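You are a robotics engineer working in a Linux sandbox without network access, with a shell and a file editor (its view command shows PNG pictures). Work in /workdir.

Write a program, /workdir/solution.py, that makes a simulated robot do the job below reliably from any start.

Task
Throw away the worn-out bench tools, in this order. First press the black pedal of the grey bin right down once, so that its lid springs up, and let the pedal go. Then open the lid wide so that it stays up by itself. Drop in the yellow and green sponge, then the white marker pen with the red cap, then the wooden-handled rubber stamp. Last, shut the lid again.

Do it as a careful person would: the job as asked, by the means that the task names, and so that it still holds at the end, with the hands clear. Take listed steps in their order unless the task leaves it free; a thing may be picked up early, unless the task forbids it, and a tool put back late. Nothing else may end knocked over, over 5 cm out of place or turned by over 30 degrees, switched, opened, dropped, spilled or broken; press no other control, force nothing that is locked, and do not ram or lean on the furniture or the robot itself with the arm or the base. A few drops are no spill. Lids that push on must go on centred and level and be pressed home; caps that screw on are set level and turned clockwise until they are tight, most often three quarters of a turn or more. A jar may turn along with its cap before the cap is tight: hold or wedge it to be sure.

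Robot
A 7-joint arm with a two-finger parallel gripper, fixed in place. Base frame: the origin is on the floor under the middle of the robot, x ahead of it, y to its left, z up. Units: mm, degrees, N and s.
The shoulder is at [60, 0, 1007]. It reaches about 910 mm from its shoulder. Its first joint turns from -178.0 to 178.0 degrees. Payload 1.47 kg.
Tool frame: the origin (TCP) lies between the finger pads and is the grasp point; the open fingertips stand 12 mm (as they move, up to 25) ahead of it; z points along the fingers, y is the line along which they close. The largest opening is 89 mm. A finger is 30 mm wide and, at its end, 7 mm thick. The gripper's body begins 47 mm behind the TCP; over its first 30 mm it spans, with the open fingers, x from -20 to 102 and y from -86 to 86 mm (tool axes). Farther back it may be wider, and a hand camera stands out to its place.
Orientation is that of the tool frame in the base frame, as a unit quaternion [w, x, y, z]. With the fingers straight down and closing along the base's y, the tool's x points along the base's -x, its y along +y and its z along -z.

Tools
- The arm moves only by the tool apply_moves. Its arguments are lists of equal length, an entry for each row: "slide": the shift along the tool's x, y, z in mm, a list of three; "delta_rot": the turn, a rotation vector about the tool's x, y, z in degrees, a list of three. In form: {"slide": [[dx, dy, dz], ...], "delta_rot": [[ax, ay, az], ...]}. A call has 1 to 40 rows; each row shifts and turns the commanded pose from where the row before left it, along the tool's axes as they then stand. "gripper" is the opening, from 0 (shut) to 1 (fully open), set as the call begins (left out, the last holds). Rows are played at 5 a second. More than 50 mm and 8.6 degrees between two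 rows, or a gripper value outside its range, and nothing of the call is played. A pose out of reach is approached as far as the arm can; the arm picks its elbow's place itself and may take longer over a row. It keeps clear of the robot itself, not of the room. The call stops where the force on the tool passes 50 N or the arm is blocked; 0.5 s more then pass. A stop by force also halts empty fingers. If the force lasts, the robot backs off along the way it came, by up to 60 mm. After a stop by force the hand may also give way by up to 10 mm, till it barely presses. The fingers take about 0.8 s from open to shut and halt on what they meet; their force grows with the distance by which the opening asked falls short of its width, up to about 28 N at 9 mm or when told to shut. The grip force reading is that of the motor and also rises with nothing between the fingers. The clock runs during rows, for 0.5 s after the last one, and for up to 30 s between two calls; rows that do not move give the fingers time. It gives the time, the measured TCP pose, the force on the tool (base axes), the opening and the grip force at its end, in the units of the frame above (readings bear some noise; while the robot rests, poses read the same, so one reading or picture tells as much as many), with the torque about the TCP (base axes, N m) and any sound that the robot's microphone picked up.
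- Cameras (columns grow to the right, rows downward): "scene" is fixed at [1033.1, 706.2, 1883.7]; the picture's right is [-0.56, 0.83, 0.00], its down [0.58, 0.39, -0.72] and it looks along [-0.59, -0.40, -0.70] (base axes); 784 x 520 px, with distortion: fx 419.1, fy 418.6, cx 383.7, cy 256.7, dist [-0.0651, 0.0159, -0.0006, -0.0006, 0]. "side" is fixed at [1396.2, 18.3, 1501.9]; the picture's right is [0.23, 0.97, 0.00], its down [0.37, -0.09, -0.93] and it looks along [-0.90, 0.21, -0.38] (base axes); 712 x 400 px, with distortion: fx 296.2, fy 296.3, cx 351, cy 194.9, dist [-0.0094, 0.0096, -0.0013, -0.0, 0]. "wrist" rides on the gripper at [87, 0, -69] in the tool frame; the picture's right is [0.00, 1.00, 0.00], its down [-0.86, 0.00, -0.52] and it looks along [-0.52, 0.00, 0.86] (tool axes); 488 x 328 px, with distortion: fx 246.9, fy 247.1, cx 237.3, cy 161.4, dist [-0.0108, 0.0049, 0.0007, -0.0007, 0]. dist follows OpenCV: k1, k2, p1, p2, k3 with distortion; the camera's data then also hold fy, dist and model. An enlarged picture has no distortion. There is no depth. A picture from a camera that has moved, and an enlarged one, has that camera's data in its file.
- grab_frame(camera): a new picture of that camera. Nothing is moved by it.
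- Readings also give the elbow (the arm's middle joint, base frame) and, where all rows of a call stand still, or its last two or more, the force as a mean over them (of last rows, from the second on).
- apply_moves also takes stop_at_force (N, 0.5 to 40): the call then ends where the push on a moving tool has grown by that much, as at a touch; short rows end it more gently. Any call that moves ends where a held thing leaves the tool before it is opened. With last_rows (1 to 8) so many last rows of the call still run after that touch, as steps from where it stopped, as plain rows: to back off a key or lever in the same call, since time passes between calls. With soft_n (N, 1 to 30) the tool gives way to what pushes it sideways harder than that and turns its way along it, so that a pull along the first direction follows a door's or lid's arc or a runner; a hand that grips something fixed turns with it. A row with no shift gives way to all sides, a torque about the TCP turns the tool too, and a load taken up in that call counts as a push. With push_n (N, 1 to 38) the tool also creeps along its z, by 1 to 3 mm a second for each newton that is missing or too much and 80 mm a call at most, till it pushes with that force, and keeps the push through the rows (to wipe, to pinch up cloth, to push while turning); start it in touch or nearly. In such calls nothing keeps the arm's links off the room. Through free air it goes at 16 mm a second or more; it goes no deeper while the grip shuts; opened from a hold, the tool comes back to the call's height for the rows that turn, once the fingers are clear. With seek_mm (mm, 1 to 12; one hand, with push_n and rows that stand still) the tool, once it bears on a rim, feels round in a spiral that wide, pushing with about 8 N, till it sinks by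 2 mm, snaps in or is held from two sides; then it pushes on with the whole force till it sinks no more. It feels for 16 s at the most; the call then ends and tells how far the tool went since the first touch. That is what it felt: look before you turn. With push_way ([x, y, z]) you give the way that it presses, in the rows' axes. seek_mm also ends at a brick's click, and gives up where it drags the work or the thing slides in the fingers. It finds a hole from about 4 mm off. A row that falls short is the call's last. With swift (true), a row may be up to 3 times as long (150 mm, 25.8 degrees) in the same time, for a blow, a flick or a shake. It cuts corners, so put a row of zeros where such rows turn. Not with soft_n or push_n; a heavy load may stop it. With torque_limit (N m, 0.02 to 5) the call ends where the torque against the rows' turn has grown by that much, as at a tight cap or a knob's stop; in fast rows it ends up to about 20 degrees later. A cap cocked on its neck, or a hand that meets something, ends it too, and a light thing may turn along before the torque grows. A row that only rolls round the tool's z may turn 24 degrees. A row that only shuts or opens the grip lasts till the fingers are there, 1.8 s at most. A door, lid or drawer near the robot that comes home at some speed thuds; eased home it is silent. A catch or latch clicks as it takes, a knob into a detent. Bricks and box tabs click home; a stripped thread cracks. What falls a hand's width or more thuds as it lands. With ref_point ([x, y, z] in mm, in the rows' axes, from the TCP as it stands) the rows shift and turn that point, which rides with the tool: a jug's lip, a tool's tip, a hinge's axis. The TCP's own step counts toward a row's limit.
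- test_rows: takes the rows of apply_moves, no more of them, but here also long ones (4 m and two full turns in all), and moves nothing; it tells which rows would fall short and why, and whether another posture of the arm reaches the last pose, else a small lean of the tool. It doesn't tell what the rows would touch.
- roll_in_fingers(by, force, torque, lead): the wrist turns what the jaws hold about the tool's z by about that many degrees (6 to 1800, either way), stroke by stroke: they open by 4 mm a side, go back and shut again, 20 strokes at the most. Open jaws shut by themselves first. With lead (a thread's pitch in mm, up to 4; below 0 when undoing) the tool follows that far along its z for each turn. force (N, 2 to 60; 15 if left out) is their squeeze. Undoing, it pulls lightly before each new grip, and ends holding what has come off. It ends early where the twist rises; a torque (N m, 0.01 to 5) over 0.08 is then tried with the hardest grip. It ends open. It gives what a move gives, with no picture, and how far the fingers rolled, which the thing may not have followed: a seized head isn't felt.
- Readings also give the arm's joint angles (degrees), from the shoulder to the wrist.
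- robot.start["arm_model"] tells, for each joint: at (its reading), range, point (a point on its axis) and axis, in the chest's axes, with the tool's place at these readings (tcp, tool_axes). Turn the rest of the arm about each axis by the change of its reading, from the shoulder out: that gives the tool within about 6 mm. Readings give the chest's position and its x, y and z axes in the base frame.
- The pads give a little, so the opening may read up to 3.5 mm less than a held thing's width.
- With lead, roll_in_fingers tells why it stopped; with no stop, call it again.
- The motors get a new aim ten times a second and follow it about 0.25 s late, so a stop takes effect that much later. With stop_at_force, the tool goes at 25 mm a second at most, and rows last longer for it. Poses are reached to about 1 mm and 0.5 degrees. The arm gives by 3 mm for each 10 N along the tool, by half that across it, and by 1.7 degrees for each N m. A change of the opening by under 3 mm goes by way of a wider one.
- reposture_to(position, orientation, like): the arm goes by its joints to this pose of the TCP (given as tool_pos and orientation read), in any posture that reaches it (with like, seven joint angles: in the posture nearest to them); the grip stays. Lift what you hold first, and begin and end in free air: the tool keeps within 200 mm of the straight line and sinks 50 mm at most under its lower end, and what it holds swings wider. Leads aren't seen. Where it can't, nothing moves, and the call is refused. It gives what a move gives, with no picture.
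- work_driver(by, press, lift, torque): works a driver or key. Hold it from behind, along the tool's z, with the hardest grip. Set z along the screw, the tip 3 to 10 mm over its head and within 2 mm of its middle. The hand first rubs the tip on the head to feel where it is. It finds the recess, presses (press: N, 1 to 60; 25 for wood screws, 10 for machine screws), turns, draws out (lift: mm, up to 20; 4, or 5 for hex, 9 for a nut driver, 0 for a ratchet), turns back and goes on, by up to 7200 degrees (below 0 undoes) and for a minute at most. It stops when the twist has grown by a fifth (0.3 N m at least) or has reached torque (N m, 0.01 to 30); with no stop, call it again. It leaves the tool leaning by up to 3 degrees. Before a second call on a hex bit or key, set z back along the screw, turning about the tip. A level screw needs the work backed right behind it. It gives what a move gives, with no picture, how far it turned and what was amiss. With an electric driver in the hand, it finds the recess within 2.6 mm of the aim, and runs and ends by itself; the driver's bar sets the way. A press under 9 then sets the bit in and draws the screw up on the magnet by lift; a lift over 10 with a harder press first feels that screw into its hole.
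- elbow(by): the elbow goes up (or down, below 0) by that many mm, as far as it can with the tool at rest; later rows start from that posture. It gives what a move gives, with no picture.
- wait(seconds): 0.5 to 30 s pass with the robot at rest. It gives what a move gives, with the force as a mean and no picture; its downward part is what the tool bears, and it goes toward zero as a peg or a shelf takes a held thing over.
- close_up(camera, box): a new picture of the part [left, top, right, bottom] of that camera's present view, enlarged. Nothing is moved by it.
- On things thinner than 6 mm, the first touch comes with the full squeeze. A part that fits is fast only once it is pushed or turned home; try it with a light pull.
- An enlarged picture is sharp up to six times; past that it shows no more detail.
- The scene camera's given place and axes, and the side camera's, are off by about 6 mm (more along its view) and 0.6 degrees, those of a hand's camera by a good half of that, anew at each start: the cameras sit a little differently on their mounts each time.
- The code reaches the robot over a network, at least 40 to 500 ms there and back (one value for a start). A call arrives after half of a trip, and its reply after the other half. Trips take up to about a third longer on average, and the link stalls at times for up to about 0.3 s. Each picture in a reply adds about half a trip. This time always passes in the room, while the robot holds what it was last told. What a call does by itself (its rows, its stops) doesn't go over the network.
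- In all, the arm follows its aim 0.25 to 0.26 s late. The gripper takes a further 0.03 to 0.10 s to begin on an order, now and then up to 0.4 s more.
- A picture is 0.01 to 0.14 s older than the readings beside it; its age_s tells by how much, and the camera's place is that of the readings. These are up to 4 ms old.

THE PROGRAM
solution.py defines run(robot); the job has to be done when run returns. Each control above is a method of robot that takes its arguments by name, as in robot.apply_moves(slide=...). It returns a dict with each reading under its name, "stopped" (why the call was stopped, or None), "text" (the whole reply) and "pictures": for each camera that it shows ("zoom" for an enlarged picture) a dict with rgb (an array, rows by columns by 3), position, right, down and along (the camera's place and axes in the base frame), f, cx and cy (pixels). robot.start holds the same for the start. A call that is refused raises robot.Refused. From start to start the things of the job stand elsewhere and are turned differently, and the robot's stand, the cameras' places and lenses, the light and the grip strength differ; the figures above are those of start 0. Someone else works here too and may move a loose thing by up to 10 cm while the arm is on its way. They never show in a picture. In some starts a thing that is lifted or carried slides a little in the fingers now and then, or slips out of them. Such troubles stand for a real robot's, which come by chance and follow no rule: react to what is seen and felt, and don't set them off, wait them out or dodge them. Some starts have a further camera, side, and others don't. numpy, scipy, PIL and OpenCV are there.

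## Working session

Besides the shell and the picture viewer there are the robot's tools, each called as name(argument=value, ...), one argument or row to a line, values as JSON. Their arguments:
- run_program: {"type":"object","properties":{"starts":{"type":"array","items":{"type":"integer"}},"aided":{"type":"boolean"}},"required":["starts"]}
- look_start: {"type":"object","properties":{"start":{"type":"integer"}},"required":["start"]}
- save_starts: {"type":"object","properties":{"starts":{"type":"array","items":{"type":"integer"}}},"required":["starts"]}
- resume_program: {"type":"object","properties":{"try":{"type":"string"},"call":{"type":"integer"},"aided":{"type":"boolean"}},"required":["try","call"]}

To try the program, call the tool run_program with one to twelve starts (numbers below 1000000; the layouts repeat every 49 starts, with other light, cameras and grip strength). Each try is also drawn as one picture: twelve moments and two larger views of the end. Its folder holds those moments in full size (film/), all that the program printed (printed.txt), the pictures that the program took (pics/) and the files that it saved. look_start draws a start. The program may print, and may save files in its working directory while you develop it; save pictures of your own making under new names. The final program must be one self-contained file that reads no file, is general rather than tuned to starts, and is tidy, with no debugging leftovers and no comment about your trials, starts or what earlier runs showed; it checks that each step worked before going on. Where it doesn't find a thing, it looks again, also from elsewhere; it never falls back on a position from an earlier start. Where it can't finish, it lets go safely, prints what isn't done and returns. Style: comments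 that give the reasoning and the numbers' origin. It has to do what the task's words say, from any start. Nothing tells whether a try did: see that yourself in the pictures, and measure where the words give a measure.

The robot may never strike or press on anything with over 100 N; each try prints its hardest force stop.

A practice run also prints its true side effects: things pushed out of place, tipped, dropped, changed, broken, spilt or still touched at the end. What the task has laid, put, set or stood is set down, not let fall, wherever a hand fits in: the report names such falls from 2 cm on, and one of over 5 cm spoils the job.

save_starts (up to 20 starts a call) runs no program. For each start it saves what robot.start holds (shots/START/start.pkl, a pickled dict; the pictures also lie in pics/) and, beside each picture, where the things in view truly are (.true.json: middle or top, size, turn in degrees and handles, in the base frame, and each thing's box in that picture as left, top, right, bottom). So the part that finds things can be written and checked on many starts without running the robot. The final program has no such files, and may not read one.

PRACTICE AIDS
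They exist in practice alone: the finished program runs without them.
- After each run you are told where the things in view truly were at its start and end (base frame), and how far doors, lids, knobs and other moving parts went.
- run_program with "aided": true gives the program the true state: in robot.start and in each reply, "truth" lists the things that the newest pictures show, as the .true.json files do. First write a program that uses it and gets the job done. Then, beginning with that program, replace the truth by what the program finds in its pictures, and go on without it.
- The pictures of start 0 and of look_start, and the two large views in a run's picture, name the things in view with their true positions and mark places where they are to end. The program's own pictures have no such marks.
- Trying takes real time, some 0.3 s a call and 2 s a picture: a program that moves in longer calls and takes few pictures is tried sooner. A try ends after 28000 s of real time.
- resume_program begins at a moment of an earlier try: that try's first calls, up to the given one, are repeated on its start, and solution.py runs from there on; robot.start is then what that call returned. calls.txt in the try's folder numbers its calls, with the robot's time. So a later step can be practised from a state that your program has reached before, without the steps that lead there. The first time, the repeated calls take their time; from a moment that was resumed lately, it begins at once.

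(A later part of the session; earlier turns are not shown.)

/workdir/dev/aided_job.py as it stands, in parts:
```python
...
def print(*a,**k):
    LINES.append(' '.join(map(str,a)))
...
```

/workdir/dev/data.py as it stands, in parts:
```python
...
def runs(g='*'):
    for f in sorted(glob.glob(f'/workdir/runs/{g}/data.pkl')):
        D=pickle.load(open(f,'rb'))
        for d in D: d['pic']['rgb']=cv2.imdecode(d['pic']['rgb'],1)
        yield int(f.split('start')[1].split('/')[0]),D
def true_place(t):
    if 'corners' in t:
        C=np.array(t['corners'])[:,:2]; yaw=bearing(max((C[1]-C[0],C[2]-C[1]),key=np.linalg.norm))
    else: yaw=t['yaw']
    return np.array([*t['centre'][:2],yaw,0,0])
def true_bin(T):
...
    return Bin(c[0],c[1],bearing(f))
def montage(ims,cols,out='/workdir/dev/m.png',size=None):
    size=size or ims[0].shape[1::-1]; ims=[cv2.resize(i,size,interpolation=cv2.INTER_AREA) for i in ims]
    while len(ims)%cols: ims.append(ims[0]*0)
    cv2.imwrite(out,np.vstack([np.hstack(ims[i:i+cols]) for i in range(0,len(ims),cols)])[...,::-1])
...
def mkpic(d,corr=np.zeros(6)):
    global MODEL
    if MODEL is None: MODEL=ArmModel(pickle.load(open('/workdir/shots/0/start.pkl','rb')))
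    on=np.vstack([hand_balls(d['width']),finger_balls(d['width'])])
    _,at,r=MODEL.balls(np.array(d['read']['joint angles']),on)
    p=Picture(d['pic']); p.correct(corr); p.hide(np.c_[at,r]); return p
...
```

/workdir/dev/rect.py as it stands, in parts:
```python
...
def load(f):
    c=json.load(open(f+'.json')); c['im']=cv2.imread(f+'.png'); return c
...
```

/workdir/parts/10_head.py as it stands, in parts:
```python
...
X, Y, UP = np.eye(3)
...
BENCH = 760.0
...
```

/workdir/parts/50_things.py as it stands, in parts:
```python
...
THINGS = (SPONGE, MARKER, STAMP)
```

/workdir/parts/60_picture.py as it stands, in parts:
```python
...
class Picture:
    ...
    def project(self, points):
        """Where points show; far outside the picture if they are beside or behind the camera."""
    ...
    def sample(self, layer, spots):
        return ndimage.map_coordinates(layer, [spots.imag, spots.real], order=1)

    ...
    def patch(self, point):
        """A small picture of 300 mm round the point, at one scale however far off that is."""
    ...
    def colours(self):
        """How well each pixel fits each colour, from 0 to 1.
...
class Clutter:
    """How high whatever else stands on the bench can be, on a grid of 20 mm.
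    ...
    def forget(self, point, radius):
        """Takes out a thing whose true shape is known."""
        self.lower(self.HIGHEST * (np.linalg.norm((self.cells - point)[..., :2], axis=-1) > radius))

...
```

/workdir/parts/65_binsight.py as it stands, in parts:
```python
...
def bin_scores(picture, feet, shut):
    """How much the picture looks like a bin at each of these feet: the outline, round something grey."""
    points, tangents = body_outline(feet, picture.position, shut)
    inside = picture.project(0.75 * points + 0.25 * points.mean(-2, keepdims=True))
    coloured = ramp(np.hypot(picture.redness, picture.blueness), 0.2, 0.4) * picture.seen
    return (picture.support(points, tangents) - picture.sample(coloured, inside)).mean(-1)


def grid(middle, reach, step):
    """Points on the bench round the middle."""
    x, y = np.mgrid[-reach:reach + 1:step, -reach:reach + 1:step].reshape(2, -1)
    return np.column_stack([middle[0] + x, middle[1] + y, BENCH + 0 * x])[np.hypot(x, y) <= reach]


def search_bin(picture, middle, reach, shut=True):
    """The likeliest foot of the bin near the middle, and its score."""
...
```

```bash
cd /workdir && cat parts/65_binsight.py parts/70_thingsight.py
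```

```text
# ---------------------------------------------------------------- seeing the bin
# An outline is (points, tangents): bits of the edges that a camera should see.

# The lid's profile, as radius and height.
DOME = np.array([(122.5, 0), (124, 11), (122, 18), (114, 24), (100, 29), (75, 36), (40, 40), (0, 41)], float)


def body_outline(feet, eye, shut):
    """The foot, the two sides and the top of bins that stand at feet [..., 3], as seen from eye."""
    feet = feet[..., None, :]
    distance = np.linalg.norm((eye - feet)[..., :2], axis=-1)
    facing = np.degrees(np.arccos(np.minimum(BIN_RADIUS / distance, 1)))
    heights = np.linspace(30, BIN_HEIGHT - 30, 10)
    shares = np.r_[np.linspace(-0.9, 0.9, 16), np.repeat([-1, 1], 10), np.zeros(36)]
    angles = bearing(eye - feet) + facing * shares + np.r_[np.zeros(36), np.arange(5, 360, 10)]
    out = np.stack([cos(angles), sin(angles), 0 * angles], -1)
    # The wall is 2.5 mm slimmer than the rim and the mouth 8 mm; it ends on a dark ring, 25 mm high.
    radii = BIN_RADIUS - np.repeat([2.5, 0 if shut else 8], 36)
    heights = np.r_[np.full(16, 25), heights, heights, np.full(36, BIN_HEIGHT)]
    points = feet + out * radii[:, None] + UP * heights[:, None]
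    tangents = np.cross(UP, out)
    tangents[..., 16:36, :] = UP
    if shut:
        # Of the dome's profile, the point that stands out most across the line of sight makes the outline.
        out, sight = out[..., 36:, :], eye - points[..., 36:, :]
        across = np.stack([np.maximum(sight[..., 2], 1), -(sight * out).sum(-1)], -1)
        radius, height = np.moveaxis(DOME[(across @ DOME.T).argmax(-1)], -1, 0)
        points[..., 36:, :] += out * (radius - BIN_RADIUS)[..., None] + UP * height[..., None]
    return points, tangents


def ledge(near, far, half_width, height):
    """The front edge and the two side edges of the pedal or the tab."""
    front = [(far, y, height) for y in np.linspace(-0.7, 0.7, 6) * half_width]
    sides = [(x, s * half_width, height) for s in (1, -1) for x in np.linspace(near, far - 0.3 * (far - near), 5)]
    return np.array(front + sides), np.array([Y] * len(front) + [X] * len(sides))


def parts_outline(pedal_bin, angle):
    """The pedal and the tab, and the edge of a lid that is up: they tell which way the bin faces."""
    middle, axes = pedal_bin.lid_frame(angle)
    pedal = ledge(BIN_RADIUS + 12, PEDAL_OUT + 2, PEDAL_HALF_WIDTH + 2, PEDAL_TOP - 2)
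    lid = ledge(BIN_RADIUS + 2, TAB_OUT - 1, TAB_HALF_WIDTH + 1, TAB_TOP + 1)
    if angle:
        out = turn(UP, np.arange(5, 360, 10)) @ X
        lid = np.concatenate([lid, [BIN_RADIUS * out, np.cross(UP, out)]], 1)
    return (np.vstack([pedal_bin.foot + pedal[0] @ pedal_bin.axes.T, middle + lid[0] @ axes.T]),
            np.vstack([pedal[1] @ pedal_bin.axes.T, lid[1] @ axes.T]))


def unhidden(pedal_bin, angle, eye, points):
    """Which points the bin itself doesn't hide from the eye."""
    steps = np.minimum(np.arange(4, 450, 1.5), np.linalg.norm(eye - points, axis=-1)[:, None])
    rays = points[:, None] + steps[..., None] * unit(eye - points)[:, None]
    return (pedal_bin.distance(rays, angle) > -3.2).all(-1)


def bin_scores(picture, feet, shut):
    """How much the picture looks like a bin at each of these feet: the outline, round something grey."""
    points, tangents = body_outline(feet, picture.position, shut)
    inside = picture.project(0.75 * points + 0.25 * points.mean(-2, keepdims=True))
    coloured = ramp(np.hypot(picture.redness, picture.blueness), 0.2, 0.4) * picture.seen
    return (picture.support(points, tangents) - picture.sample(coloured, inside)).mean(-1)


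def grid(middle, reach, step):
    """Points on the bench round the middle."""
    x, y = np.mgrid[-reach:reach + 1:step, -reach:reach + 1:step].reshape(2, -1)
    return np.column_stack([middle[0] + x, middle[1] + y, BENCH + 0 * x])[np.hypot(x, y) <= reach]


def search_bin(picture, middle, reach, shut=True):
    """The likeliest foot of the bin near the middle, and its score."""
    for step in (10, 2):
        feet = grid(middle, reach, step)
        scores = bin_scores(picture, feet, shut)
        middle, reach = feet[scores.argmax()], 14
    return middle, scores.max()


def parts_score(pictures, pedal_bin, angle):
    """The number of bits of the pedal, the tab and the raised lid that the pictures bear out."""
    points, tangents = parts_outline(pedal_bin, angle)
    return sum(picture.support(points, tangents) @ unhidden(pedal_bin, angle, picture.position, points)
               for picture in pictures)


def fit_bin(pictures, pedal_bin, correction, with_parts):
    """Fits the shut bin to pictures of the wrist camera, and with it that camera's seat on its mount.

    The two can be told apart as the hand is turned differently for each picture.
    """
    # The mount is stated to be off by a good 3 mm and 0.3 degrees. The bin is as good as free.
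    expected, spread = np.r_[pedal_bin.place, np.zeros(6)], np.array([100, 100, 20, 3, 3, 4, 0.3, 0.3, 0.3])
    values = np.r_[pedal_bin.place, correction]
    for reach in (5, 4, 3, 2, 2):
        pedal_bin, matches = Bin(*values[:3]), []
        for picture in pictures:
            picture.correct(values[3:])
            points, tangents = np.concatenate([body_outline(pedal_bin.foot, picture.position, True)]
                                              + [parts_outline(pedal_bin, 0)] * with_parts, 1)
            spots, normals = picture.trace(points, tangents)
            # Each bit is matched with the strongest edge of its direction within about reach pixels.
            offsets = np.arange(-2 * reach, 2 * reach + 0.1, 0.25)
            edges = picture.sample(picture.edges, spots[:, None] + normals[:, None] * offsets)
            strength = (edges / normals[:, None] ** 2).real * np.exp(-(offsets / reach) ** 2 / 2)
            spots = spots + normals * offsets[strength.argmax(-1)]
            trust = ramp((picture.sample(picture.lines * picture.seen, spots) / normals ** 2).real, 0.1, 0.8)
            trust *= unhidden(pedal_bin, 0, picture.position, points)
            matches.append((picture, (points - pedal_bin.foot) @ pedal_bin.axes, spots, normals, trust))

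        def misfit(trial):
            moved, errors = Bin(*trial[:3]), [(trial - expected) / spread]
            for picture, points, spots, normals, trust in matches:
                picture.correct(trial[3:])
                off = ((picture.project(moved.foot + points @ moved.axes.T) - spots) / normals).real
                errors.append(trust * off / np.sqrt(1 + (2 * off / reach) ** 2))    # wrong matches count little
            return np.concatenate(errors)

        values = optimize.least_squares(misfit, values, x_scale=np.minimum(spread, 3), max_nfev=20).x
    misfit(values)
    return Bin(*values[:3]), values[3:]


# ---------------------------------------------------------------- seeing the things

def draw(patch, thing, place):
    """A window round the thing and, for each of its colours, its mask there; None if the patch doesn't hold it."""
    middle, axes = thing.pose(place)
    parts = sorted(thing.parts, key=lambda part: -np.linalg.norm(middle + axes @ part[1].mean(0) - patch.position))
    shown = [patch.project(middle + points @ axes.T) for _, points in parts]
    shown = [np.column_stack([spots.real, spots.imag]) for spots in shown]
    low, high = np.vstack(shown).min(0).astype(int) - 7, np.vstack(shown).max(0).astype(int) + 8
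    if low.min() < 0 or (high > patch.shape[::-1]).any():
        return None
    # Drawn four times as large and shrunk, so that the masks follow the place smoothly.
    masks = {colour: np.zeros(4 * (high - low)[::-1], np.float32) for colour, _ in parts}
    for (colour, _), spots in zip(parts, shown):
        hull = cv2.convexHull(np.int32(4 * (spots - low) + 2))
        for other, mask in masks.items():
            cv2.fillConvexPoly(mask, hull, float(other == colour))
    return (np.s_[low[1]:high[1], low[0]:high[0]],
            {colour: cv2.resize(mask, None, fx=0.25, fy=0.25, interpolation=cv2.INTER_AREA)
             for colour, mask in masks.items()})


def likeness(patch, thing, place):
    """From 0 to 1: how well the patch bears out the thing at that place, in its colours and its outline."""
    drawn = draw(patch, thing, place)
    if drawn is None:
        return 0.0
    window, masks = drawn
    seen, whole = patch.seen[window], sum(masks.values())
    overlap = weights = outline = 0
    for colour, mask in masks.items():
        mask, found = cv2.GaussianBlur(mask, (0, 0), 0.9), patch.colours[colour][window] * seen
        outline = outline + (cv2.Sobel(mask, -1, 1, 0) + 1j * cv2.Sobel(mask, -1, 0, 1)) ** 2 * seen
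        # By the root of its area, a small part still counts, and one that faces away doesn't.
        weight = np.sqrt(mask.sum())
        overlap += weight * np.minimum(mask, found).sum() / (np.maximum(mask * seen, found).sum() + 1)
        weights += weight
    traced = (patch.lines[window] * outline.conj()).real.sum() / (abs(outline).sum() + 1)
    in_sight = ramp((whole * seen).sum() / whole.sum(), 0.1, 0.7)
    return float(in_sight * np.sqrt(overlap / weights * ramp(traced, -0.2, 1)))


def refine(patch, thing, place):
    """The likeliest place close to the given one, and its likeness."""
    return climb(lambda trial: likeness(patch, thing, trial), place, (5, 5, 8, 0, 0), 4)


def put_at(picture, thing, spot, yaw, height, rest):
    """The place at which the thing's telling colours show at that spot."""
    middle, axes = thing.pose((0, 0, yaw, height, rest))
    cue = middle + axes @ thing.cue_middle
    return np.array([*(picture.on_bench(spot, cue[2] - BENCH) - cue)[:2], yaw, height, rest])


def sightings(picture, thing, middle, reach, heights=(0,)):
    """Places of the thing within reach of the middle, with their likeness, best first.

    Each blot of its telling colours that is of about the right size gives one.
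    """
    mask = np.uint8(sum(picture.colours[colour] for colour in thing.cues) * picture.seen > 0.55)
    mask = cv2.morphologyEx(mask, cv2.MORPH_CLOSE, np.ones((3, 3)))
    _, _, stats, centres = cv2.connectedComponentsWithStats(mask)
    found = []
    for pixels, spot in zip(stats[1:, cv2.CC_STAT_AREA], centres[1:] @ [1, 1j]):
        point = picture.on_bench(spot, np.mean(heights) + 15)
        if point is None or np.linalg.norm((point - middle)[:2]) > reach:
            continue
        if pixels < 8 or not 0.2 < pixels / picture.scale(point) ** 2 / thing.area < 3:
            continue
        patch = picture.patch(point)
        rough = [put_at(picture, thing, spot, *lie)
                 for lie in itertools.product(range(0, 360, 15), heights, range(len(thing.rests)))]
        scores = np.array([likeness(patch, thing, place) for place in rough])
        if scores.max() > 0.25:
            tries = [refine(patch, thing, rough[i]) for i in np.argsort(-scores)[:4 * len(heights)]]
            found.append(max(tries, key=lambda tried: tried[1]))
    return sorted(found, key=lambda sighting: -sighting[1])
```

```bash
cd /workdir && cat dev/aided_job.py dev/data.py dev/mock.py
```

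```text
import pickle,time,builtins
LINES=[]
def print(*a,**k):
    LINES.append(' '.join(map(str,a)))
    if k or str(a[0]).startswith(('MOVED','TROUBLE','LID')): builtins.print(LINES[-1][:250])
np.set_printoptions(precision=1,suppress=True,linewidth=200)
class NoClutter:
    def top(self,at,r): return np.zeros(at.shape[:-1])
class Spy:
    """logs every call, keeps the truth and saves pictures with it"""
    def __init__(s,robot):
        s.r=robot; s.start=robot.start; s.Refused=robot.Refused; s.T={}; s.data=[]; s.tag='start'; s.width=89; s.quiet=getattr(robot,'quiet',False) is True; s.take(robot.start)
    def take(s,r):
        for t in r.get('truth') or []: s.T[t['name']]=t
        if 'grip_width' in r: s.width=r['grip_width']; s.read={k:r[k] for k in ('tool_pos','orientation','joint angles')}
        for k,c in r.get('pictures',{}).items():
            s.data.append(dict(tag=s.tag,cam=k,pic={**c,'rgb':cv2.imencode('.png',c['rgb'])[1]},truth=dict(s.T),width=s.width,read=s.read))
    def __getattr__(s,n):
        def f(**kw):
            try: r=getattr(s.r,n)(**kw)
            except s.Refused as e: print('REFUSED',n,e,kw); raise
            s.take(r)
            if n=='test_rows':
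                if 'short' in r['text']: print('SHORT',r['text'])
            elif 'tool_pos' in r and not s.quiet:
                print('  ',s.tag,n[:5],r['time'],np.array(r['tool_pos']),'F',r['contact_force'],'w',r['grip_width'],np.array(r['joint angles']).astype(int),('dq',np.array(r['joint angles'])-kw['like'],np.array(r['tool_pos'])-kw['position']) if 'like' in kw else '','STOP '+r['stopped'] if r['stopped'] else '',r.get('heard',''),s.T.get('pedal',{}).get('now'),s.T.get('pedal bin lid',{}).get('now'))
            return r
        return f
def true_place(t):
    if 'corners' in t:
        C=np.array(t['corners'])[:,:2]; yaw=bearing(max((C[1]-C[0],C[2]-C[1]),key=np.linalg.norm))
    else: yaw=t['yaw']
    return np.array([*t['centre'][:2],yaw,0,0])
def true_bin(T):
    l=T['pedal bin lid']; f=level(np.array(l['handles'][0])-l['pivot']); c=l['pivot']+f*126.2
    return Bin(c[0],c[1],bearing(f))
def run(robot):
    robot=Spy(robot)
    try: job(robot)
    finally:
        if not robot.quiet: pickle.dump(robot.data,open('data.pkl','wb')); open('log.txt','w').write('\n'.join(LINES))
def job(robot):
    T=robot.T; arm=Arm(robot,NoClutter()); B=arm.bin=true_bin(T)
    def zoom(P,mm):
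        c=robot.start['pictures'].get('scene')
        if not c: return
        d=P-c['position']; z=d@c['along']; u=c['cx']+c['f']*(d@c['right'])/z; v=c['cy']+c['f']*(d@c['down'])/z; w=mm*c['f']/z
        robot.close_up(camera='scene',box=[int(max(u-w*1.5,0)),int(max(v-w,0)),int(min(u+w*1.5,783)),int(min(v+w,519))])
    def pic(cam='wrist'): robot.grab_frame(camera=cam)
    def avoid(things): arm.avoid=np.array([b for t in things for b in t.balls(true_place(T[t.name]))]).reshape(-1,4)
    out=arm.outward(B.foot); avoid(THINGS)
    robot.tag='bin0'; zoom(B.foot+170*UP,260)
    robot.tag='bin1'; arm.approach(ways_to_look(B.mouth-40*UP,-out,(380,320),(55,45,65),(0,-25,25,-50,50))); pic()
    def front_look(side):
        last=arm.pose[1]
        ways=ways_to_look(B.mouth-70*UP+70*B.front,turn(UP,side)@B.front,(340,290,240),(50,40,60,70),(0,-20,20,-40,40,-60,60))
        arm.approach([(d+1.5*R[0][:,1]@last[:,1],P,R) for d,P,R in ways]); pic()
    robot.tag='bin2'; front_look(25)
    robot.tag='bin3'; front_look(-25)
    robot.tag='press'; P,R=arm.approach(ways_to_press(B),np.array([0,0,0,LID_BY_PEDAL]),0,False); pic()
    arm.follow(P[:2],R[:2],100); arm.settle()
    arm.follow([P[2],P[3]-7*UP],R[2:],15,stop_at_force=35); print('PRESS',arm.pose[0]-P[3],arm.force)
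    for k in range(5):
        if arm.force[2]>19: break
        arm.follow([arm.aim[0]-3*UP],R[2:],8); print('PRESS',k,arm.pose[0]-P[3],arm.force)
    pic('scene'); pic()
    arm.follow([P[2]-6*UP],R[:1],12); arm.follow([P[2]+3*UP],R[:1],1.5); arm.follow(P[1:2],R[:1],30); arm.follow(P[:1],R[:1],100)
    robot.tag='bin4'; front_look(0)
    robot.tag='open'; P,R=arm.approach(ways_to_open(B),OPENING,FORK,False); pic()
    arm.follow(P[:2],R[:2],25,stop_at_force=4)
    arm.follow(P[2:-3],R[2:-3],70); arm.follow(P[-3:-2],R[-3:-2],25); arm.follow(P[-2:],R[-2:],70); pic(); pic('scene')
    arm.lid=T['pedal bin lid']['now'] if not robot.quiet else 93
    if arm.lid<80: print('LID NOT OPEN'); return
    robot.tag='lid'; arm.approach(ways_to_look(B.mouth+70*UP-60*B.front,B.front,(400,340,290),(40,30,50,60),(0,-25,25,-50,50))); pic()
    for i,t in enumerate(THINGS):
      for attempt in range(3):
        avoid(THINGS[i+1:])
        robot.tag=t.name[:6]+'_far'; pic('scene'); pl=true_place(T[t.name]); zoom(t.pose(pl)[0],150)
        arm.approach(ways_to_grasp(t,pl,arm.outward(t.pose(pl)[0]),(200,80,0))); pic()
        if np.abs(pl-true_place(T[t.name]))[:2].max()>3: print('MOVED',t.name,pl,T[t.name])
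        for k in range(3):
            robot.tag=t.name[:6]+'_near'; pl=true_place(T[t.name])
            P,R=arm.approach(ways_to_grasp(t,pl,arm.outward(t.pose(pl)[0]),(90,0))); pic()
            if np.abs(pl-true_place(T[t.name]))[:2].max()<3: break
            print('MOVED late',t.name,pl,T[t.name])
        arm.follow(P,R,25,stop_at_force=6); robot.tag=t.name[:6]+'_at'; pic(); arm.grip(0,8)
        arm.follow([P[1]+25*UP,P[0]+50*UP],R,80); arm.load=t.radius
        robot.tag=t.name[:6]+'_carry'
        try:
            if not arm.holds(): raise Trouble('no hold')
            P,R=arm.approach(ways_to_drop(B,out,t.radius)); arm.follow(P,R,100)
            if not arm.holds(): raise Trouble('lost in the mouth')
        except Trouble as e:
            arm.load=0; pic(); pic('scene'); print('TROUBLE',e,T[t.name])
            if np.linalg.norm(np.array(T[t.name]['centre'])[:2]-B.foot[:2])<120: break
            continue
        arm.grip(OPEN,6); arm.load=0; arm.follow(P[:1],R[:1],120)
        robot.tag=t.name[:6]+'_in'; arm.approach(ways_to_look(B.foot+10*UP,-out,(470,520),(85,80),(0,-45,45))); pic()
        break
    robot.tag='shut'; P,R=arm.approach(ways_to_shut(B,arm.lid),shutting(arm.lid),FORK,False); pic()
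    arm.follow(P[:2],R[:2],25,stop_at_force=4)
    arm.follow(P[2:5],R[2:5],60)
    arm.follow(P[5:-3],R[5:-3],60); arm.follow(P[-3:-1],R[-3:-1],9); arm.follow(P[-1:],R[-1:],80); pic(); pic('scene')
    robot.tag='end'; arm.lid=0; arm.approach(ways_to_look(B.mouth+70*UP-60*B.front,B.front,(400,340,290),(40,30,50,60),(0,-25,25,-50,50))); pic()
import sys,glob,json,pickle,re,time,numpy as np,cv2
np.set_printoptions(precision=1,suppress=True,linewidth=200)
exec(compile(''.join(open(f).read() for f in sorted(glob.glob('/workdir/parts/[1-7]*.py'))),'parts','exec'))
def shots():
    for n in sorted(int(p.split('/')[-1]) for p in glob.glob('/workdir/shots/*')):
        st=pickle.load(open(f'/workdir/shots/{n}/start.pkl','rb'))
        T={t['name']:t for f in glob.glob(f'/workdir/shots/{n}/pics/*.true.json') for t in json.load(open(f))['things']}
        yield n,st,T
def runs(g='*'):
    for f in sorted(glob.glob(f'/workdir/runs/{g}/data.pkl')):
        D=pickle.load(open(f,'rb'))
        for d in D: d['pic']['rgb']=cv2.imdecode(d['pic']['rgb'],1)
        yield int(f.split('start')[1].split('/')[0]),D
def true_place(t):
    if 'corners' in t:
        C=np.array(t['corners'])[:,:2]; yaw=bearing(max((C[1]-C[0],C[2]-C[1]),key=np.linalg.norm))
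    else: yaw=t['yaw']
    return np.array([*t['centre'][:2],yaw,0,0])
def true_bin(T):
    l=T['pedal bin lid']; f=level(np.array(l['handles'][0])-l['pivot']); c=l['pivot']+f*125.3
    return Bin(c[0],c[1],bearing(f))
def montage(ims,cols,out='/workdir/dev/m.png',size=None):
    size=size or ims[0].shape[1::-1]; ims=[cv2.resize(i,size,interpolation=cv2.INTER_AREA) for i in ims]
    while len(ims)%cols: ims.append(ims[0]*0)
    cv2.imwrite(out,np.vstack([np.hstack(ims[i:i+cols]) for i in range(0,len(ims),cols)])[...,::-1])
MODEL=None
def mkpic(d,corr=np.zeros(6)):
    global MODEL
    if MODEL is None: MODEL=ArmModel(pickle.load(open('/workdir/shots/0/start.pkl','rb')))
    on=np.vstack([hand_balls(d['width']),finger_balls(d['width'])])
    _,at,r=MODEL.balls(np.array(d['read']['joint angles']),on)
    p=Picture(d['pic']); p.correct(corr); p.hide(np.c_[at,r]); return p
def wrap(a,m=360): return (a+m/2)%m-m/2
def overlay(d,p,t,F,crop=None):
    im=d['pic']['rgb'].copy(); im[p.seen==0]//=2; im[p.seen==0,2]+=90
    for k,(pl,s) in enumerate(F[:3]):
        dr=draw(p,t,pl)
        if dr is None: continue
        w,ms=dr
        for m in ms.values(): im[w][cv2.morphologyEx(np.uint8(m>.5),cv2.MORPH_GRADIENT,np.ones((2,2)))>0]=(255,0,255) if k==0 else (0,255,255)
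        cv2.putText(im,f'{s:.2f}',(w[1].start,w[0].start+8),0,.45,(255,255,0),1)
    return im
import sys,json,glob,pickle,time,io,contextlib,numpy as np
src=''.join(open(f).read() for f in sorted(glob.glob('parts/[1-5]*.py')))+open('dev/aided_job.py').read()
open('dev/aided_full.py','w').write(src); sys.path.insert(0,'dev')
from aided_full import *
import aided_full as S
class Mock:
    quiet=True
    class Refused(Exception): pass
    def __init__(s,n):
        st=pickle.load(open(f'shots/{n}/start.pkl','rb')); st['pictures']={}
        st['truth']=[t for f in glob.glob(f'shots/{n}/pics/*.true.json') for t in json.load(open(f))['things']]
        s.start=st; s.m=ArmModel(st); s.q=np.array(st['joint angles']); s.w=89; s.n=0
    def rep(s):
        p,R=s.m.forward(s.q)[:2]; x,y,z,w=Rotation.from_matrix(R).as_quat()
        return {'tool_pos':p,'orientation':[w,x,y,z],'joint angles':s.q,'grip_width':s.w,'contact_force':[0,0,0],'stopped':None,'text':'','time':0}
    def wait(s,**k): return s.rep()
    def grab_frame(s,**k): return {}
    def test_rows(s,**k): return {'text':''}
    def reposture_to(s,position,orientation,like): s.q=np.array(like); s.n+=1; return s.rep()
    def apply_moves(s,slide,delta_rot,gripper=None,**k):
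        if gripper is not None: s.w=max(gripper*89,20)
        p,R=s.m.forward(s.q)[:2]
        for a,d in zip(slide,delta_rot):
            assert np.linalg.norm(a)<50 and np.linalg.norm(d)<8.6
            p=p+R@a; R=R@Rotation.from_rotvec(d,degrees=True).as_matrix()
            s.q=s.m.solve(s.q[None],p[None],R[None],2)[0][0]
        return s.rep()
orig=Arm.rank; LOG=[]
def rank(self,ways,lid,opening,fingers):
    t=time.time(); r=orig(self,ways,lid,opening,fingers); t=time.time()-t
    if r:
        i,q=r[0]; Q=[q]
        for p,R in list(zip(*ways[i][1:]))[1:]: Q.append(self.model.solve(Q[-1][None],p[None],R[None],5)[0][0])
        c,room,_=self.strain(np.array(Q),lid,opening,fingers,25)
        if self.robot.tag in('press','open','shut') or c.max()>.8 or len(r)<6: LOG.append(f'{self.robot.tag}:n{len(r)} d{ways[i][0]:.1f} c{c.max():.1f} r{room.min():.0f} dq{np.abs(np.diff(Q+[Q[-1]],axis=0)).max():.0f}'+(f' t{t:.0f}' if t>2 else ''))
    return r
Arm.rank=rank
if __name__=='__main__':
  for n in eval(sys.argv[1]):
    LOG.clear(); m=Mock(n); t=time.time(); err=''
    with contextlib.redirect_stdout(io.StringIO()) as o:
        try: run(m)
        except Trouble as e: err='FAIL '+str(e)
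    print(n,f'{time.time()-t:.0f}s',m.n,' | '.join(LOG),err,'TROUBLE' if 'TROUBLE' in o.getvalue() else '',flush=True)
```

```bash
cd /workdir && ls runs | tail -40 | tr '\n' ' '; echo; grep -h REFUSED runs/*/log.txt | cut -c1-420 | head -14; for f in runs/*start811/log.txt; do grep -n -B3 -A1 REFUSED $f | cut -c1-260 | head -50; done
```

```text
003_start0 004_start0 005_start0 006_start1 006_start13 006_start16 006_start2 006_start26 006_start5 007_start2 007_start52 007_start53 007_start55 007_start56 007_start57 008_start107 008_start157 008_start207 008_start257 008_start308 008_start358 008_start409 008_start459 008_start509 008_start559 010_start610 010_start660 010_start710 010_start760 010_start811 010_start861 010_start911 010_start961 
REFUSED reposture_to it found no way there; nothing moved {'position': [616.0734926722837, 366.2763163483503, 1328.383477749254], 'orientation': [0.4812017203402231, -0.48441254841229797, 0.523804958837533, 0.5093306905925884], 'like': [13.476135138440384, 19.682149538583275, 0.9507892860699485, 71.72376432031999, 88.97794967918958, 74.99709189613739, 92.69125110867844]}
REFUSED reposture_to it found no way there; nothing moved {'position': [616.0734926722836, 366.2763163483503, 1328.3834777492546], 'orientation': [0.481201720340223, -0.48441254841229797, 0.5238049588375332, 0.5093306905925881], 'like': [43.67973430500072, 24.047431251610817, -43.18617623467699, 72.08609931711067, 105.16189569133525, 86.34570574569409, 93.8275085116664]}
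REFUSED reposture_to it found no way there; nothing moved {'position': [479.0648054237264, 602.3681783069435, 1260.7596891213318], 'orientation': [-0.3351427600673871, 0.6133938680582196, -0.38351800272673886, -0.6036068543244706], 'like': [36.45632360326596, 47.38669074637272, 0.10627705885681848, 38.80652587348962, 86.72043807137987, 82.62572012355668, 97.16655517134518]}
REFUSED reposture_to it found no way there; nothing moved {'position': [478.5805046416373, 601.2978214503469, 1244.0286016983778], 'orientation': [0.2929540178763489, -0.40997613207062983, 0.4122184207566684, 0.7590609251775431], 'like': [37.89780620407015, 37.67572313755619, 0.019250633168155673, 68.09462182504186, 112.21099450166741, 82.24396247340218, 94.38536546436444]}
REFUSED reposture_to it found no way there; nothing moved {'position': [479.0648054237265, 602.3681783069435, 1260.7596891213318], 'orientation': [-0.3351427600673873, 0.6133938680582197, -0.3835180027267388, -0.6036068543244703], 'like': [50.21364713256233, 50.94688280868186, -41.094012858052395, 39.829036005830005, 118.63948188377344, 94.05376291720029, 99.06525426762136]}
REFUSED reposture_to it found no way there; nothing moved {'position': [478.58050464163625, 601.2978214503466, 1244.0286016983782], 'orientation': [0.29295401787634856, -0.40997613207062983, 0.41221842075666865, 0.7590609251775431], 'like': [14.71488380126516, 43.65748255232825, 41.46733975883478, 67.33054649810617, 88.68598435188505, 66.86427437164093, 92.0609721895297]}
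REFUSED reposture_to it found no way there; nothing moved {'position': [479.0648054237266, 602.368178306943, 1260.759689121332], 'orientation': [-0.33514276006738686, 0.6133938680582197, -0.38351800272673875, -0.6036068543244705], 'like': [22.75978237546542, 50.73343947631932, 40.461429536380194, 40.28228384931262, 54.87648290417536, 71.64822445302053, 100.0457518574467]}
REFUSED reposture_to it found no way there; nothing moved {'position': [479.0648054237264, 602.3681783069435, 1260.7596891213318], 'orientation': [-0.3351427600673871, 0.6133938680582196, -0.38351800272673886, -0.6036068543244706], 'like': [36.45632360326596, 47.38669074637272, 0.10627705885681848, 38.80652587348962, 86.72043807137987, 82.62572012355668, 97.16655517134518]}
REFUSED reposture_to it found no way there; nothing moved {'position': [479.0648054237265, 602.3681783069435, 1260.7596891213323], 'orientation': [-0.6036068543244705, 0.3835180027267387, 0.6133938680582194, 0.33514276006738736], 'like': [50.21985347260869, 50.933517166261964, -41.09464676990163, 39.84022498452873, 118.63385332329483, 94.05441255149083, -80.932048410982]}
REFUSED reposture_to it found no way there; nothing moved {'position': [180.2951838515478, 711.0219713923921, 1328.9676027533221], 'orientation': [0.6800947572877012, -0.16138100293031152, 0.7051909441279987, 0.11888240123269499], 'like': [98.22665558971948, 38.418774228231484, -0.2040314445788738, 43.52859155489409, -85.03556952520543, 75.83443516053882, -101.97964497030169]}
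95-   shut apply 211.4 [ 308.5  484.5 1140.6] F [0.4, -1.1, 0.0] w 62.0 [  48   15    4   72   23   94 -105]    -0.0 94.0
96-   shut repos 214.0 [ 426.   500.1 1234. ] F [-0.7, 0.2, 0.6] w 62.0 [ 20  20  13  80  79  87 -56] ('dq', array([-1. , -0.2,  1.4,  0.4, -0.3, -0.5,  0.1]), array([-0.4, -0. , -0.3]))   -0.0 94.0
97-   shut repos 215.8 [ 454.7  527.  1240.1] F [-0.7, 0.6, -0.8] w 62.0 [21 31 14 69 83 87 -1] ('dq', array([ 0.5, -0. , -0.6,  0.1,  0.2,  0.1, -0.1]), array([-0.6,  0.4, -0.4]))   -0.0 94.0
98:REFUSED reposture_to it found no way there; nothing moved {'position': [479.0648054237264, 602.3681783069435, 1260.7596891213318], 'orientation': [-0.3351427600673871, 0.6133938680582196, -0.38351800272673886, -0.6036068543244706], 'like': [36.4563236032659
99-   shut wait 216.9 [ 454.8  526.9 1240. ] F [-0.3, -0.5, 0.4] w 62.0 [21 30 14 69 83 87 -2]    -0.0 94.0
100:REFUSED reposture_to it found no way there; nothing moved {'position': [478.5805046416373, 601.2978214503469, 1244.0286016983778], 'orientation': [0.2929540178763489, -0.40997613207062983, 0.4122184207566684, 0.7590609251775431], 'like': [37.89780620407015
101-   shut wait 218.0 [ 454.8  526.8 1240. ] F [-1.0, -0.2, -0.4] w 62.0 [21 30 14 69 83 87 -2]    -0.0 94.0
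102:REFUSED reposture_to it found no way there; nothing moved {'position': [479.0648054237265, 602.3681783069435, 1260.7596891213318], 'orientation': [-0.3351427600673873, 0.6133938680582197, -0.3835180027267388, -0.6036068543244703], 'like': [50.2136471325623
103-   shut wait 219.2 [ 454.8  526.9 1240. ] F [-0.3, 0.4, 0.4] w 62.0 [21 30 14 69 83 87 -2]    -0.0 94.0
104:REFUSED reposture_to it found no way there; nothing moved {'position': [478.58050464163625, 601.2978214503466, 1244.0286016983782], 'orientation': [0.29295401787634856, -0.40997613207062983, 0.41221842075666865, 0.7590609251775431], 'like': [14.71488380126
105-   shut wait 220.3 [ 454.8  526.9 1240. ] F [-0.6, 0.1, -0.2] w 62.0 [21 30 14 69 83 87 -2]    -0.0 94.0
106:REFUSED reposture_to it found no way there; nothing moved {'position': [479.0648054237266, 602.368178306943, 1260.759689121332], 'orientation': [-0.33514276006738686, 0.6133938680582197, -0.38351800272673875, -0.6036068543244705], 'like': [22.7597823754654
107-   shut wait 221.4 [ 454.8  526.9 1240. ] F [0.3, 0.5, 0.8] w 62.0 [21 30 14 69 83 87 -2]    -0.0 94.0
108:REFUSED reposture_to it found no way there; nothing moved {'position': [479.0648054237264, 602.3681783069435, 1260.7596891213318], 'orientation': [-0.3351427600673871, 0.6133938680582196, -0.38351800272673886, -0.6036068543244706], 'like': [36.456323603265
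109-   shut wait 222.5 [ 454.8  526.9 1240. ] F [0.7, 0.4, 0.2] w 62.0 [21 30 14 69 83 87 -2]    -0.0 94.0
110:REFUSED reposture_to it found no way there; nothing moved {'position': [479.0648054237265, 602.3681783069435, 1260.7596891213323], 'orientation': [-0.6036068543244705, 0.3835180027267387, 0.6133938680582194, 0.33514276006738736], 'like': [50.21985347260869
111-   shut wait 223.6 [ 454.8  526.9 1240. ] F [0.0, 0.9, 0.5] w 62.0 [21 30 14 69 83 87 -2]    -0.0 94.0
112-   shut repos 226.6 [ 380.9  438.5 1476.4] F [0.0, 0.2, 0.3] w 62.0 [ 60 -13 -14  88  63  42  -7] ('dq', array([-1.7,  0.2,  1.4, -0.2,  0.2,  0.6, -0.1]), array([-0.4,  0.4, -0.1]))   -0.0 94.0
113-   shut repos 229.4 [ 327.5  389.4 1498.2] F [-0.1, 0.1, 0.6] w 62.0 [ 72 -12 -12  66  -3  68 -48] ('dq', array([-3.7,  0. ,  2.5,  0.4,  1.5, -0.4, -0.6]), array([0.1, 0.2, 0. ]))   -0.0 94.0
114:REFUSED reposture_to it found no way there; nothing moved {'position': [180.2951838515478, 711.0219713923921, 1328.9676027533221], 'orientation': [0.6800947572877012, -0.16138100293031152, 0.7051909441279987, 0.11888240123269499], 'like': [98.2266555897194
115-   shut wait 230.5 [ 327.4  389.4 1498.3] F [-0.9, 0.2, -0.2] w 62.0 [ 72 -12 -12  66  -3  68 -48]    -0.0 94.0
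```

```bash
cd /workdir && OMP_NUM_THREADS=1 python -c "
import pickle
st=pickle.load(open('shots/0/start.pkl','rb'))
print([k for k in st]); print({k:v for k,v in st['pictures']['wrist'].items() if k!='rgb'}); print(st['text'])
"; ls runs/*start811; cat runs/*start811/printed.txt | head; cat dev/show.py
```

```text
['stopped', 'text', 'time', 'tool_pos', 'orientation', 'contact_force', 'moment', 'grip_width', 'grip_force', 'joint angles', 'elbow', 'chest position', 'chest axes', 'pictures', 'arm_model']
{'position': array([ 240. ,    7.7, 1299.6]), 'right': array([-2.0e-04,  1.0e+00, -1.3e-03]), 'down': array([8.556e-01, 8.000e-04, 5.175e-01]), 'along': array([ 0.5175, -0.001 , -0.8556]), 'f': 246.9, 'cx': 237.3, 'cy': 161.4, 'fy': 247.1, 'dist': array([-0.0108,  0.0049,  0.0007, -0.0007,  0.    ]), 'model': 'radial', 'age_s': 0.039}
time: 0.0
tool_pos: [326.8, 9.2, 1229.4]
orientation: [0.0, 0.0, 1.0, 0.0]
contact_force: [0.3, -0.3, 0.1]
moment: [0.0, -0.01, -0.01]
grip_width: 89.0
grip_force: 0.0
joint angles: [77.6, -46.0, -31.9, 98.1, -26.2, 120.5, -139.7]
elbow: [48.5, -183.4, 1246.7]
chest position: [-0.0, 0.0, 1007.1]
chest axes: [[1.0, 0.0, 0.0], [0.0, 1.0, 0.0], [0.0, 0.0, 1.0]]
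calls.txt
data.pkl
film
film.png
log.txt
pics
printed.txt
solution.py
Traceback (most recent call last):
  File "solution.py", line 651, in run
    try: job(robot)
         ~~~^^^^^^^
  File "solution.py", line 712, in job
    robot.tag='shut'; P,R=arm.approach(ways_to_shut(B,arm.lid),shutting(arm.lid),FORK,False); pic()
import sys,pickle,cv2,numpy as np,glob,re
# show.py out cols W "run glob" tagregex camregex
out,cols,W,g,tag,cam=sys.argv[1:7]; cols=int(cols); W=int(W); H=W*2//3
ims=[]
for f in sorted(glob.glob(g+'/data.pkl')):
    for d in pickle.load(open(f,'rb')):
        if re.fullmatch(tag,d['tag']) and re.fullmatch(cam,d['cam']):
            im=cv2.resize(cv2.imdecode(d['pic']['rgb'],1)[...,::-1],(W,H),interpolation=cv2.INTER_AREA).copy()
            cv2.putText(im,f.split('/')[-2][4:].replace('start','')+' '+d['tag'],(3,13),0,.45,(0,255,255),1); ims.append(im)
while len(ims)%cols: ims.append(ims[0]*0)
cv2.imwrite(out,np.vstack([np.hstack(ims[i:i+cols]) for i in range(0,len(ims),cols)]))
```

```bash
cd /workdir && python dev/show.py dev/m.png 2 780 "runs/010_start[78][16][01]" "open" "scene" && python - <<'E'
import cv2
im=cv2.imread('/workdir/dev/m.png'); print(im.shape)
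E
```

```text
(1040, 1560, 3)
```

View /workdir/dev/m.png

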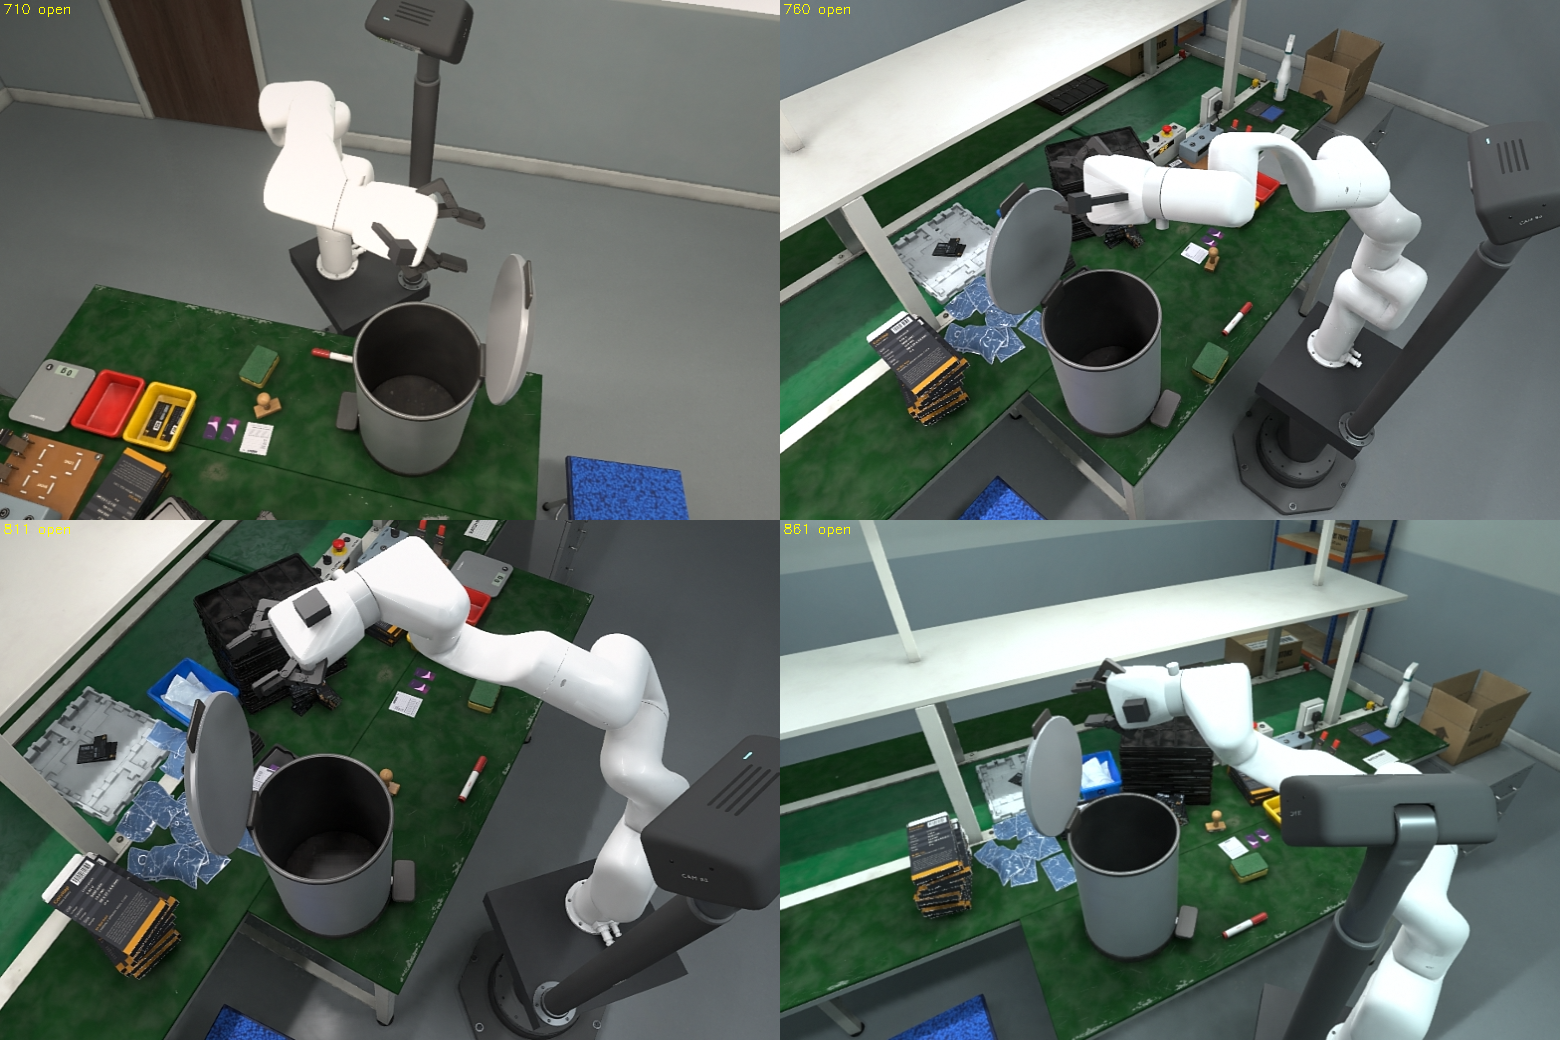

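```bash
cd /workdir && grep -h "STOP" runs/*/log.txt | sed 's/.*STOP//' | cut -c1-90 | sort | uniq -c; grep -h -o "carry apply.*thud" runs/*/log.txt | wc -l;  grep -h "thud" runs/*/log.txt | awk '{print $1,$2}' | sort | uniq -c
cat > dev/t5.py <<'E'
from data import *
import collections
S=collections.defaultdict(list)
for n,D in runs():
    B=true_bin(D[0]['truth']); done=set()
    sh=[np.linalg.norm(np.array(d['truth']['pedal bin lid']['pivot'])-D[0]['truth']['pedal bin lid']['pivot']) for d in D]
    S['shift'].append([max(sh)])
    for d in D:
        key=d['tag'],d['cam']
        if key in done or d['cam']=='zoom': continue
        done.add(key)
        if d['tag'] in('press','open','shut','lid','sponge_in','bin4','end') and d['cam']=='wrist':
            p=mkpic(d); shut=d['tag'] in('press','open','bin4','end')
            f,s=search_bin(p,B.foot,130,shut); here=bin_scores(p,grid(B.foot,10,2),shut).max()
            G=grid(B.foot,100,10); G=G[np.linalg.norm(G-B.foot,axis=1)>35]; o=bin_scores(p,G,shut)
            S[d['tag']].append([here,s-here,np.linalg.norm(f-B.foot),here-o.max(),here-np.percentile(o,90)])
np.set_printoptions(precision=2)
for k,v in S.items():
    v=np.array(v); print(k,len(v),'min',v.min(0),'med',np.median(v,0),'max',v.max(0))
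E
cd dev && OMP_NUM_THREADS=1 python t5.py
```

```text
      2  stopped in row 17: the force on the tool changed by as much as was asked; the commanded p
22
      7 marker_carry apply
      5 press apply
      7 rubber_carry apply
      1 shut apply
      8 sponge_carry apply
shift 24 min [0.] med [0.] max [0.]
press 24 min [ 0.09 -0.06  2.   -0.02  0.08] med [0.12 0.   8.94 0.03 0.1 ] max [  0.22   0.04 101.98   0.14   0.19]
open 24 min [ 0.07 -0.06 22.63 -0.16 -0.06] med [ 0.14  0.09 86.85 -0.07  0.02] max [  0.36   0.17 143.39   0.06   0.26]
sponge_in 24 min [ 0.24 -0.09  2.83  0.06  0.23] med [0.3  0.   4.47 0.13 0.27] max [  0.38   0.1  121.85   0.23   0.36]
shut 23 min [ 0.   -0.03  2.   -0.04 -0.01] med [0.13 0.   8.94 0.08 0.1 ] max [  0.6    0.05 144.     0.34   0.62]
bin4 8 min [0.51 0.   2.83 0.29 0.45] med [0.71 0.   4.47 0.54 0.67] max [0.81 0.   8.94 0.58 0.72]
lid 8 min [0.66 0.   2.   0.44 0.6 ] med [0.71 0.   3.41 0.49 0.65] max [0.87 0.   4.47 0.68 0.8 ]
end 7 min [0.55 0.   2.   0.41 0.52] med [0.64 0.   4.   0.47 0.61] max [0.76 0.   4.47 0.58 0.72]
```

```bash
cd /workdir && cat > dev/t6.py <<'E'
from data import *
ims=[]; cl=[]
for n,D in runs():
    B=true_bin(D[0]['truth']); row=[]
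    for d in D:
        if d['tag'].endswith('_in'):
            p=mkpic(d)
            spots=p.project(grid(B.foot,115,2)+45*UP)
            row.append([round(float(4*p.sample(sum(p.colours[c] for c in cues)*p.seen,spots).sum()/t.area),2) for t,cues in zip(THINGS,(('yellow','green'),('red',),('wood',)))])
            if len(ims)<24 and d['tag'].startswith('rubber'):
                ims.append(np.uint8(p.patch(B.foot+30*UP).rgb))
    print(n,row)
    if len(cl)<8 and n%2:
        c=Clutter()
        for d in D:
            if d['tag'] in('start','bin1','bin2','bin3') and d['cam']!='zoom': c.see(mkpic(d))
        c.forget(B.foot,200)
        h=np.clip(c.tops[0]-BENCH,0,255).astype(np.uint8); im=cv2.applyColorMap(h,cv2.COLORMAP_JET)[...,::-1].copy(); im[c.tops[0]==0]=40; im[c.heights==0]=(0,90,0)
        for t in THINGS:
            i,j=np.rint(true_place(D[0]['truth'].get(t.name) or D[-1]['truth'][t.name])[:2]/20).astype(int)+55; im[i,j]=255
        im[58,55]=(255,0,255)
        cl.append(cv2.resize(im[::-1,::-1],None,fx=3,fy=3,interpolation=0))
montage(ims,8,'/workdir/dev/m1.png',(170,170)); montage(cl,4,'/workdir/dev/m2.png')
E
cd dev && OMP_NUM_THREADS=1 python t6.py
```

```text
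2 [[1.27, 0.0, 0.12], [1.27, 1.29, 0.13], [1.27, 1.39, 0.95]]
52 [[1.22, 0.0, 0.0], [1.21, 1.54, 0.0], [1.22, 1.57, 0.94]]
53 [[1.23, 0.0, 0.0], [0.77, 1.5, 0.03], [1.2, 1.76, 1.03]]
55 [[1.19, 0.0, 0.0], [1.2, 1.23, 0.0], [1.19, 1.12, 0.81]]
56 [[1.11, 0.0, 0.0], [0.69, 1.37, 0.04], [0.88, 1.89, 0.81]]
57 [[1.16, 0.0, 0.0], [0.71, 1.44, 0.03], [0.67, 1.53, 1.15]]
107 [[0.72, 0.0, 0.16], [0.71, 1.05, 0.19], [1.17, 0.78, 0.96]]
157 [[0.76, 0.0, 0.02], [0.77, 1.22, 0.02], [0.77, 1.21, 0.96]]
207 [[1.21, 0.0, 0.01], [1.21, 1.15, 0.01], [1.21, 1.19, 0.91]]
257 [[1.07, 0.0, 0.0], [0.6, 1.42, 0.04], [1.06, 2.56, 0.65]]
308 [[1.11, 0.0, 0.0], [1.11, 1.26, 0.0], [1.1, 1.73, 0.67]]
358 [[1.12, 0.0, 0.0], [0.84, 1.17, 0.03], [1.04, 1.88, 0.79]]
409 [[1.12, 0.0, 0.0], [0.82, 1.38, 0.04], [0.73, 3.21, 0.41]]
459 [[1.14, 0.0, 0.0], [0.74, 1.35, 0.04], [0.67, 2.0, 0.75]]
509 [[1.16, 0.0, 0.0], [0.78, 1.22, 0.03], [0.79, 1.64, 0.78]]
559 [[1.15, 0.0, 0.0], [0.75, 1.25, 0.03], [1.02, 1.37, 0.95]]
610 [[0.7, 0.0, 0.14], [0.8, 1.45, 0.19], [0.75, 1.55, 1.19]]
660 [[1.11, 0.0, 0.0], [0.71, 1.23, 0.04], [1.12, 1.58, 0.72]]
710 [[1.2, 0.0, 0.0], [0.84, 1.41, 0.06], [0.77, 1.39, 1.01]]
760 [[1.07, 0.0, 0.01], [0.74, 1.58, 0.06], [0.98, 0.67, 1.07]]
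811 [[1.08, 0.0, 0.0], [1.09, 1.5, 0.0], [1.04, 2.46, 0.56]]
861 [[1.11, 0.0, 0.0], [0.75, 1.21, 0.04], [0.86, 1.38, 0.91]]
911 [[1.06, 0.0, 0.0], [0.78, 1.36, 0.01], [0.72, 1.84, 0.74]]
961 [[1.25, 0.0, 0.0], [1.25, 1.37, 0.0], [1.19, 1.42, 1.11]]
```

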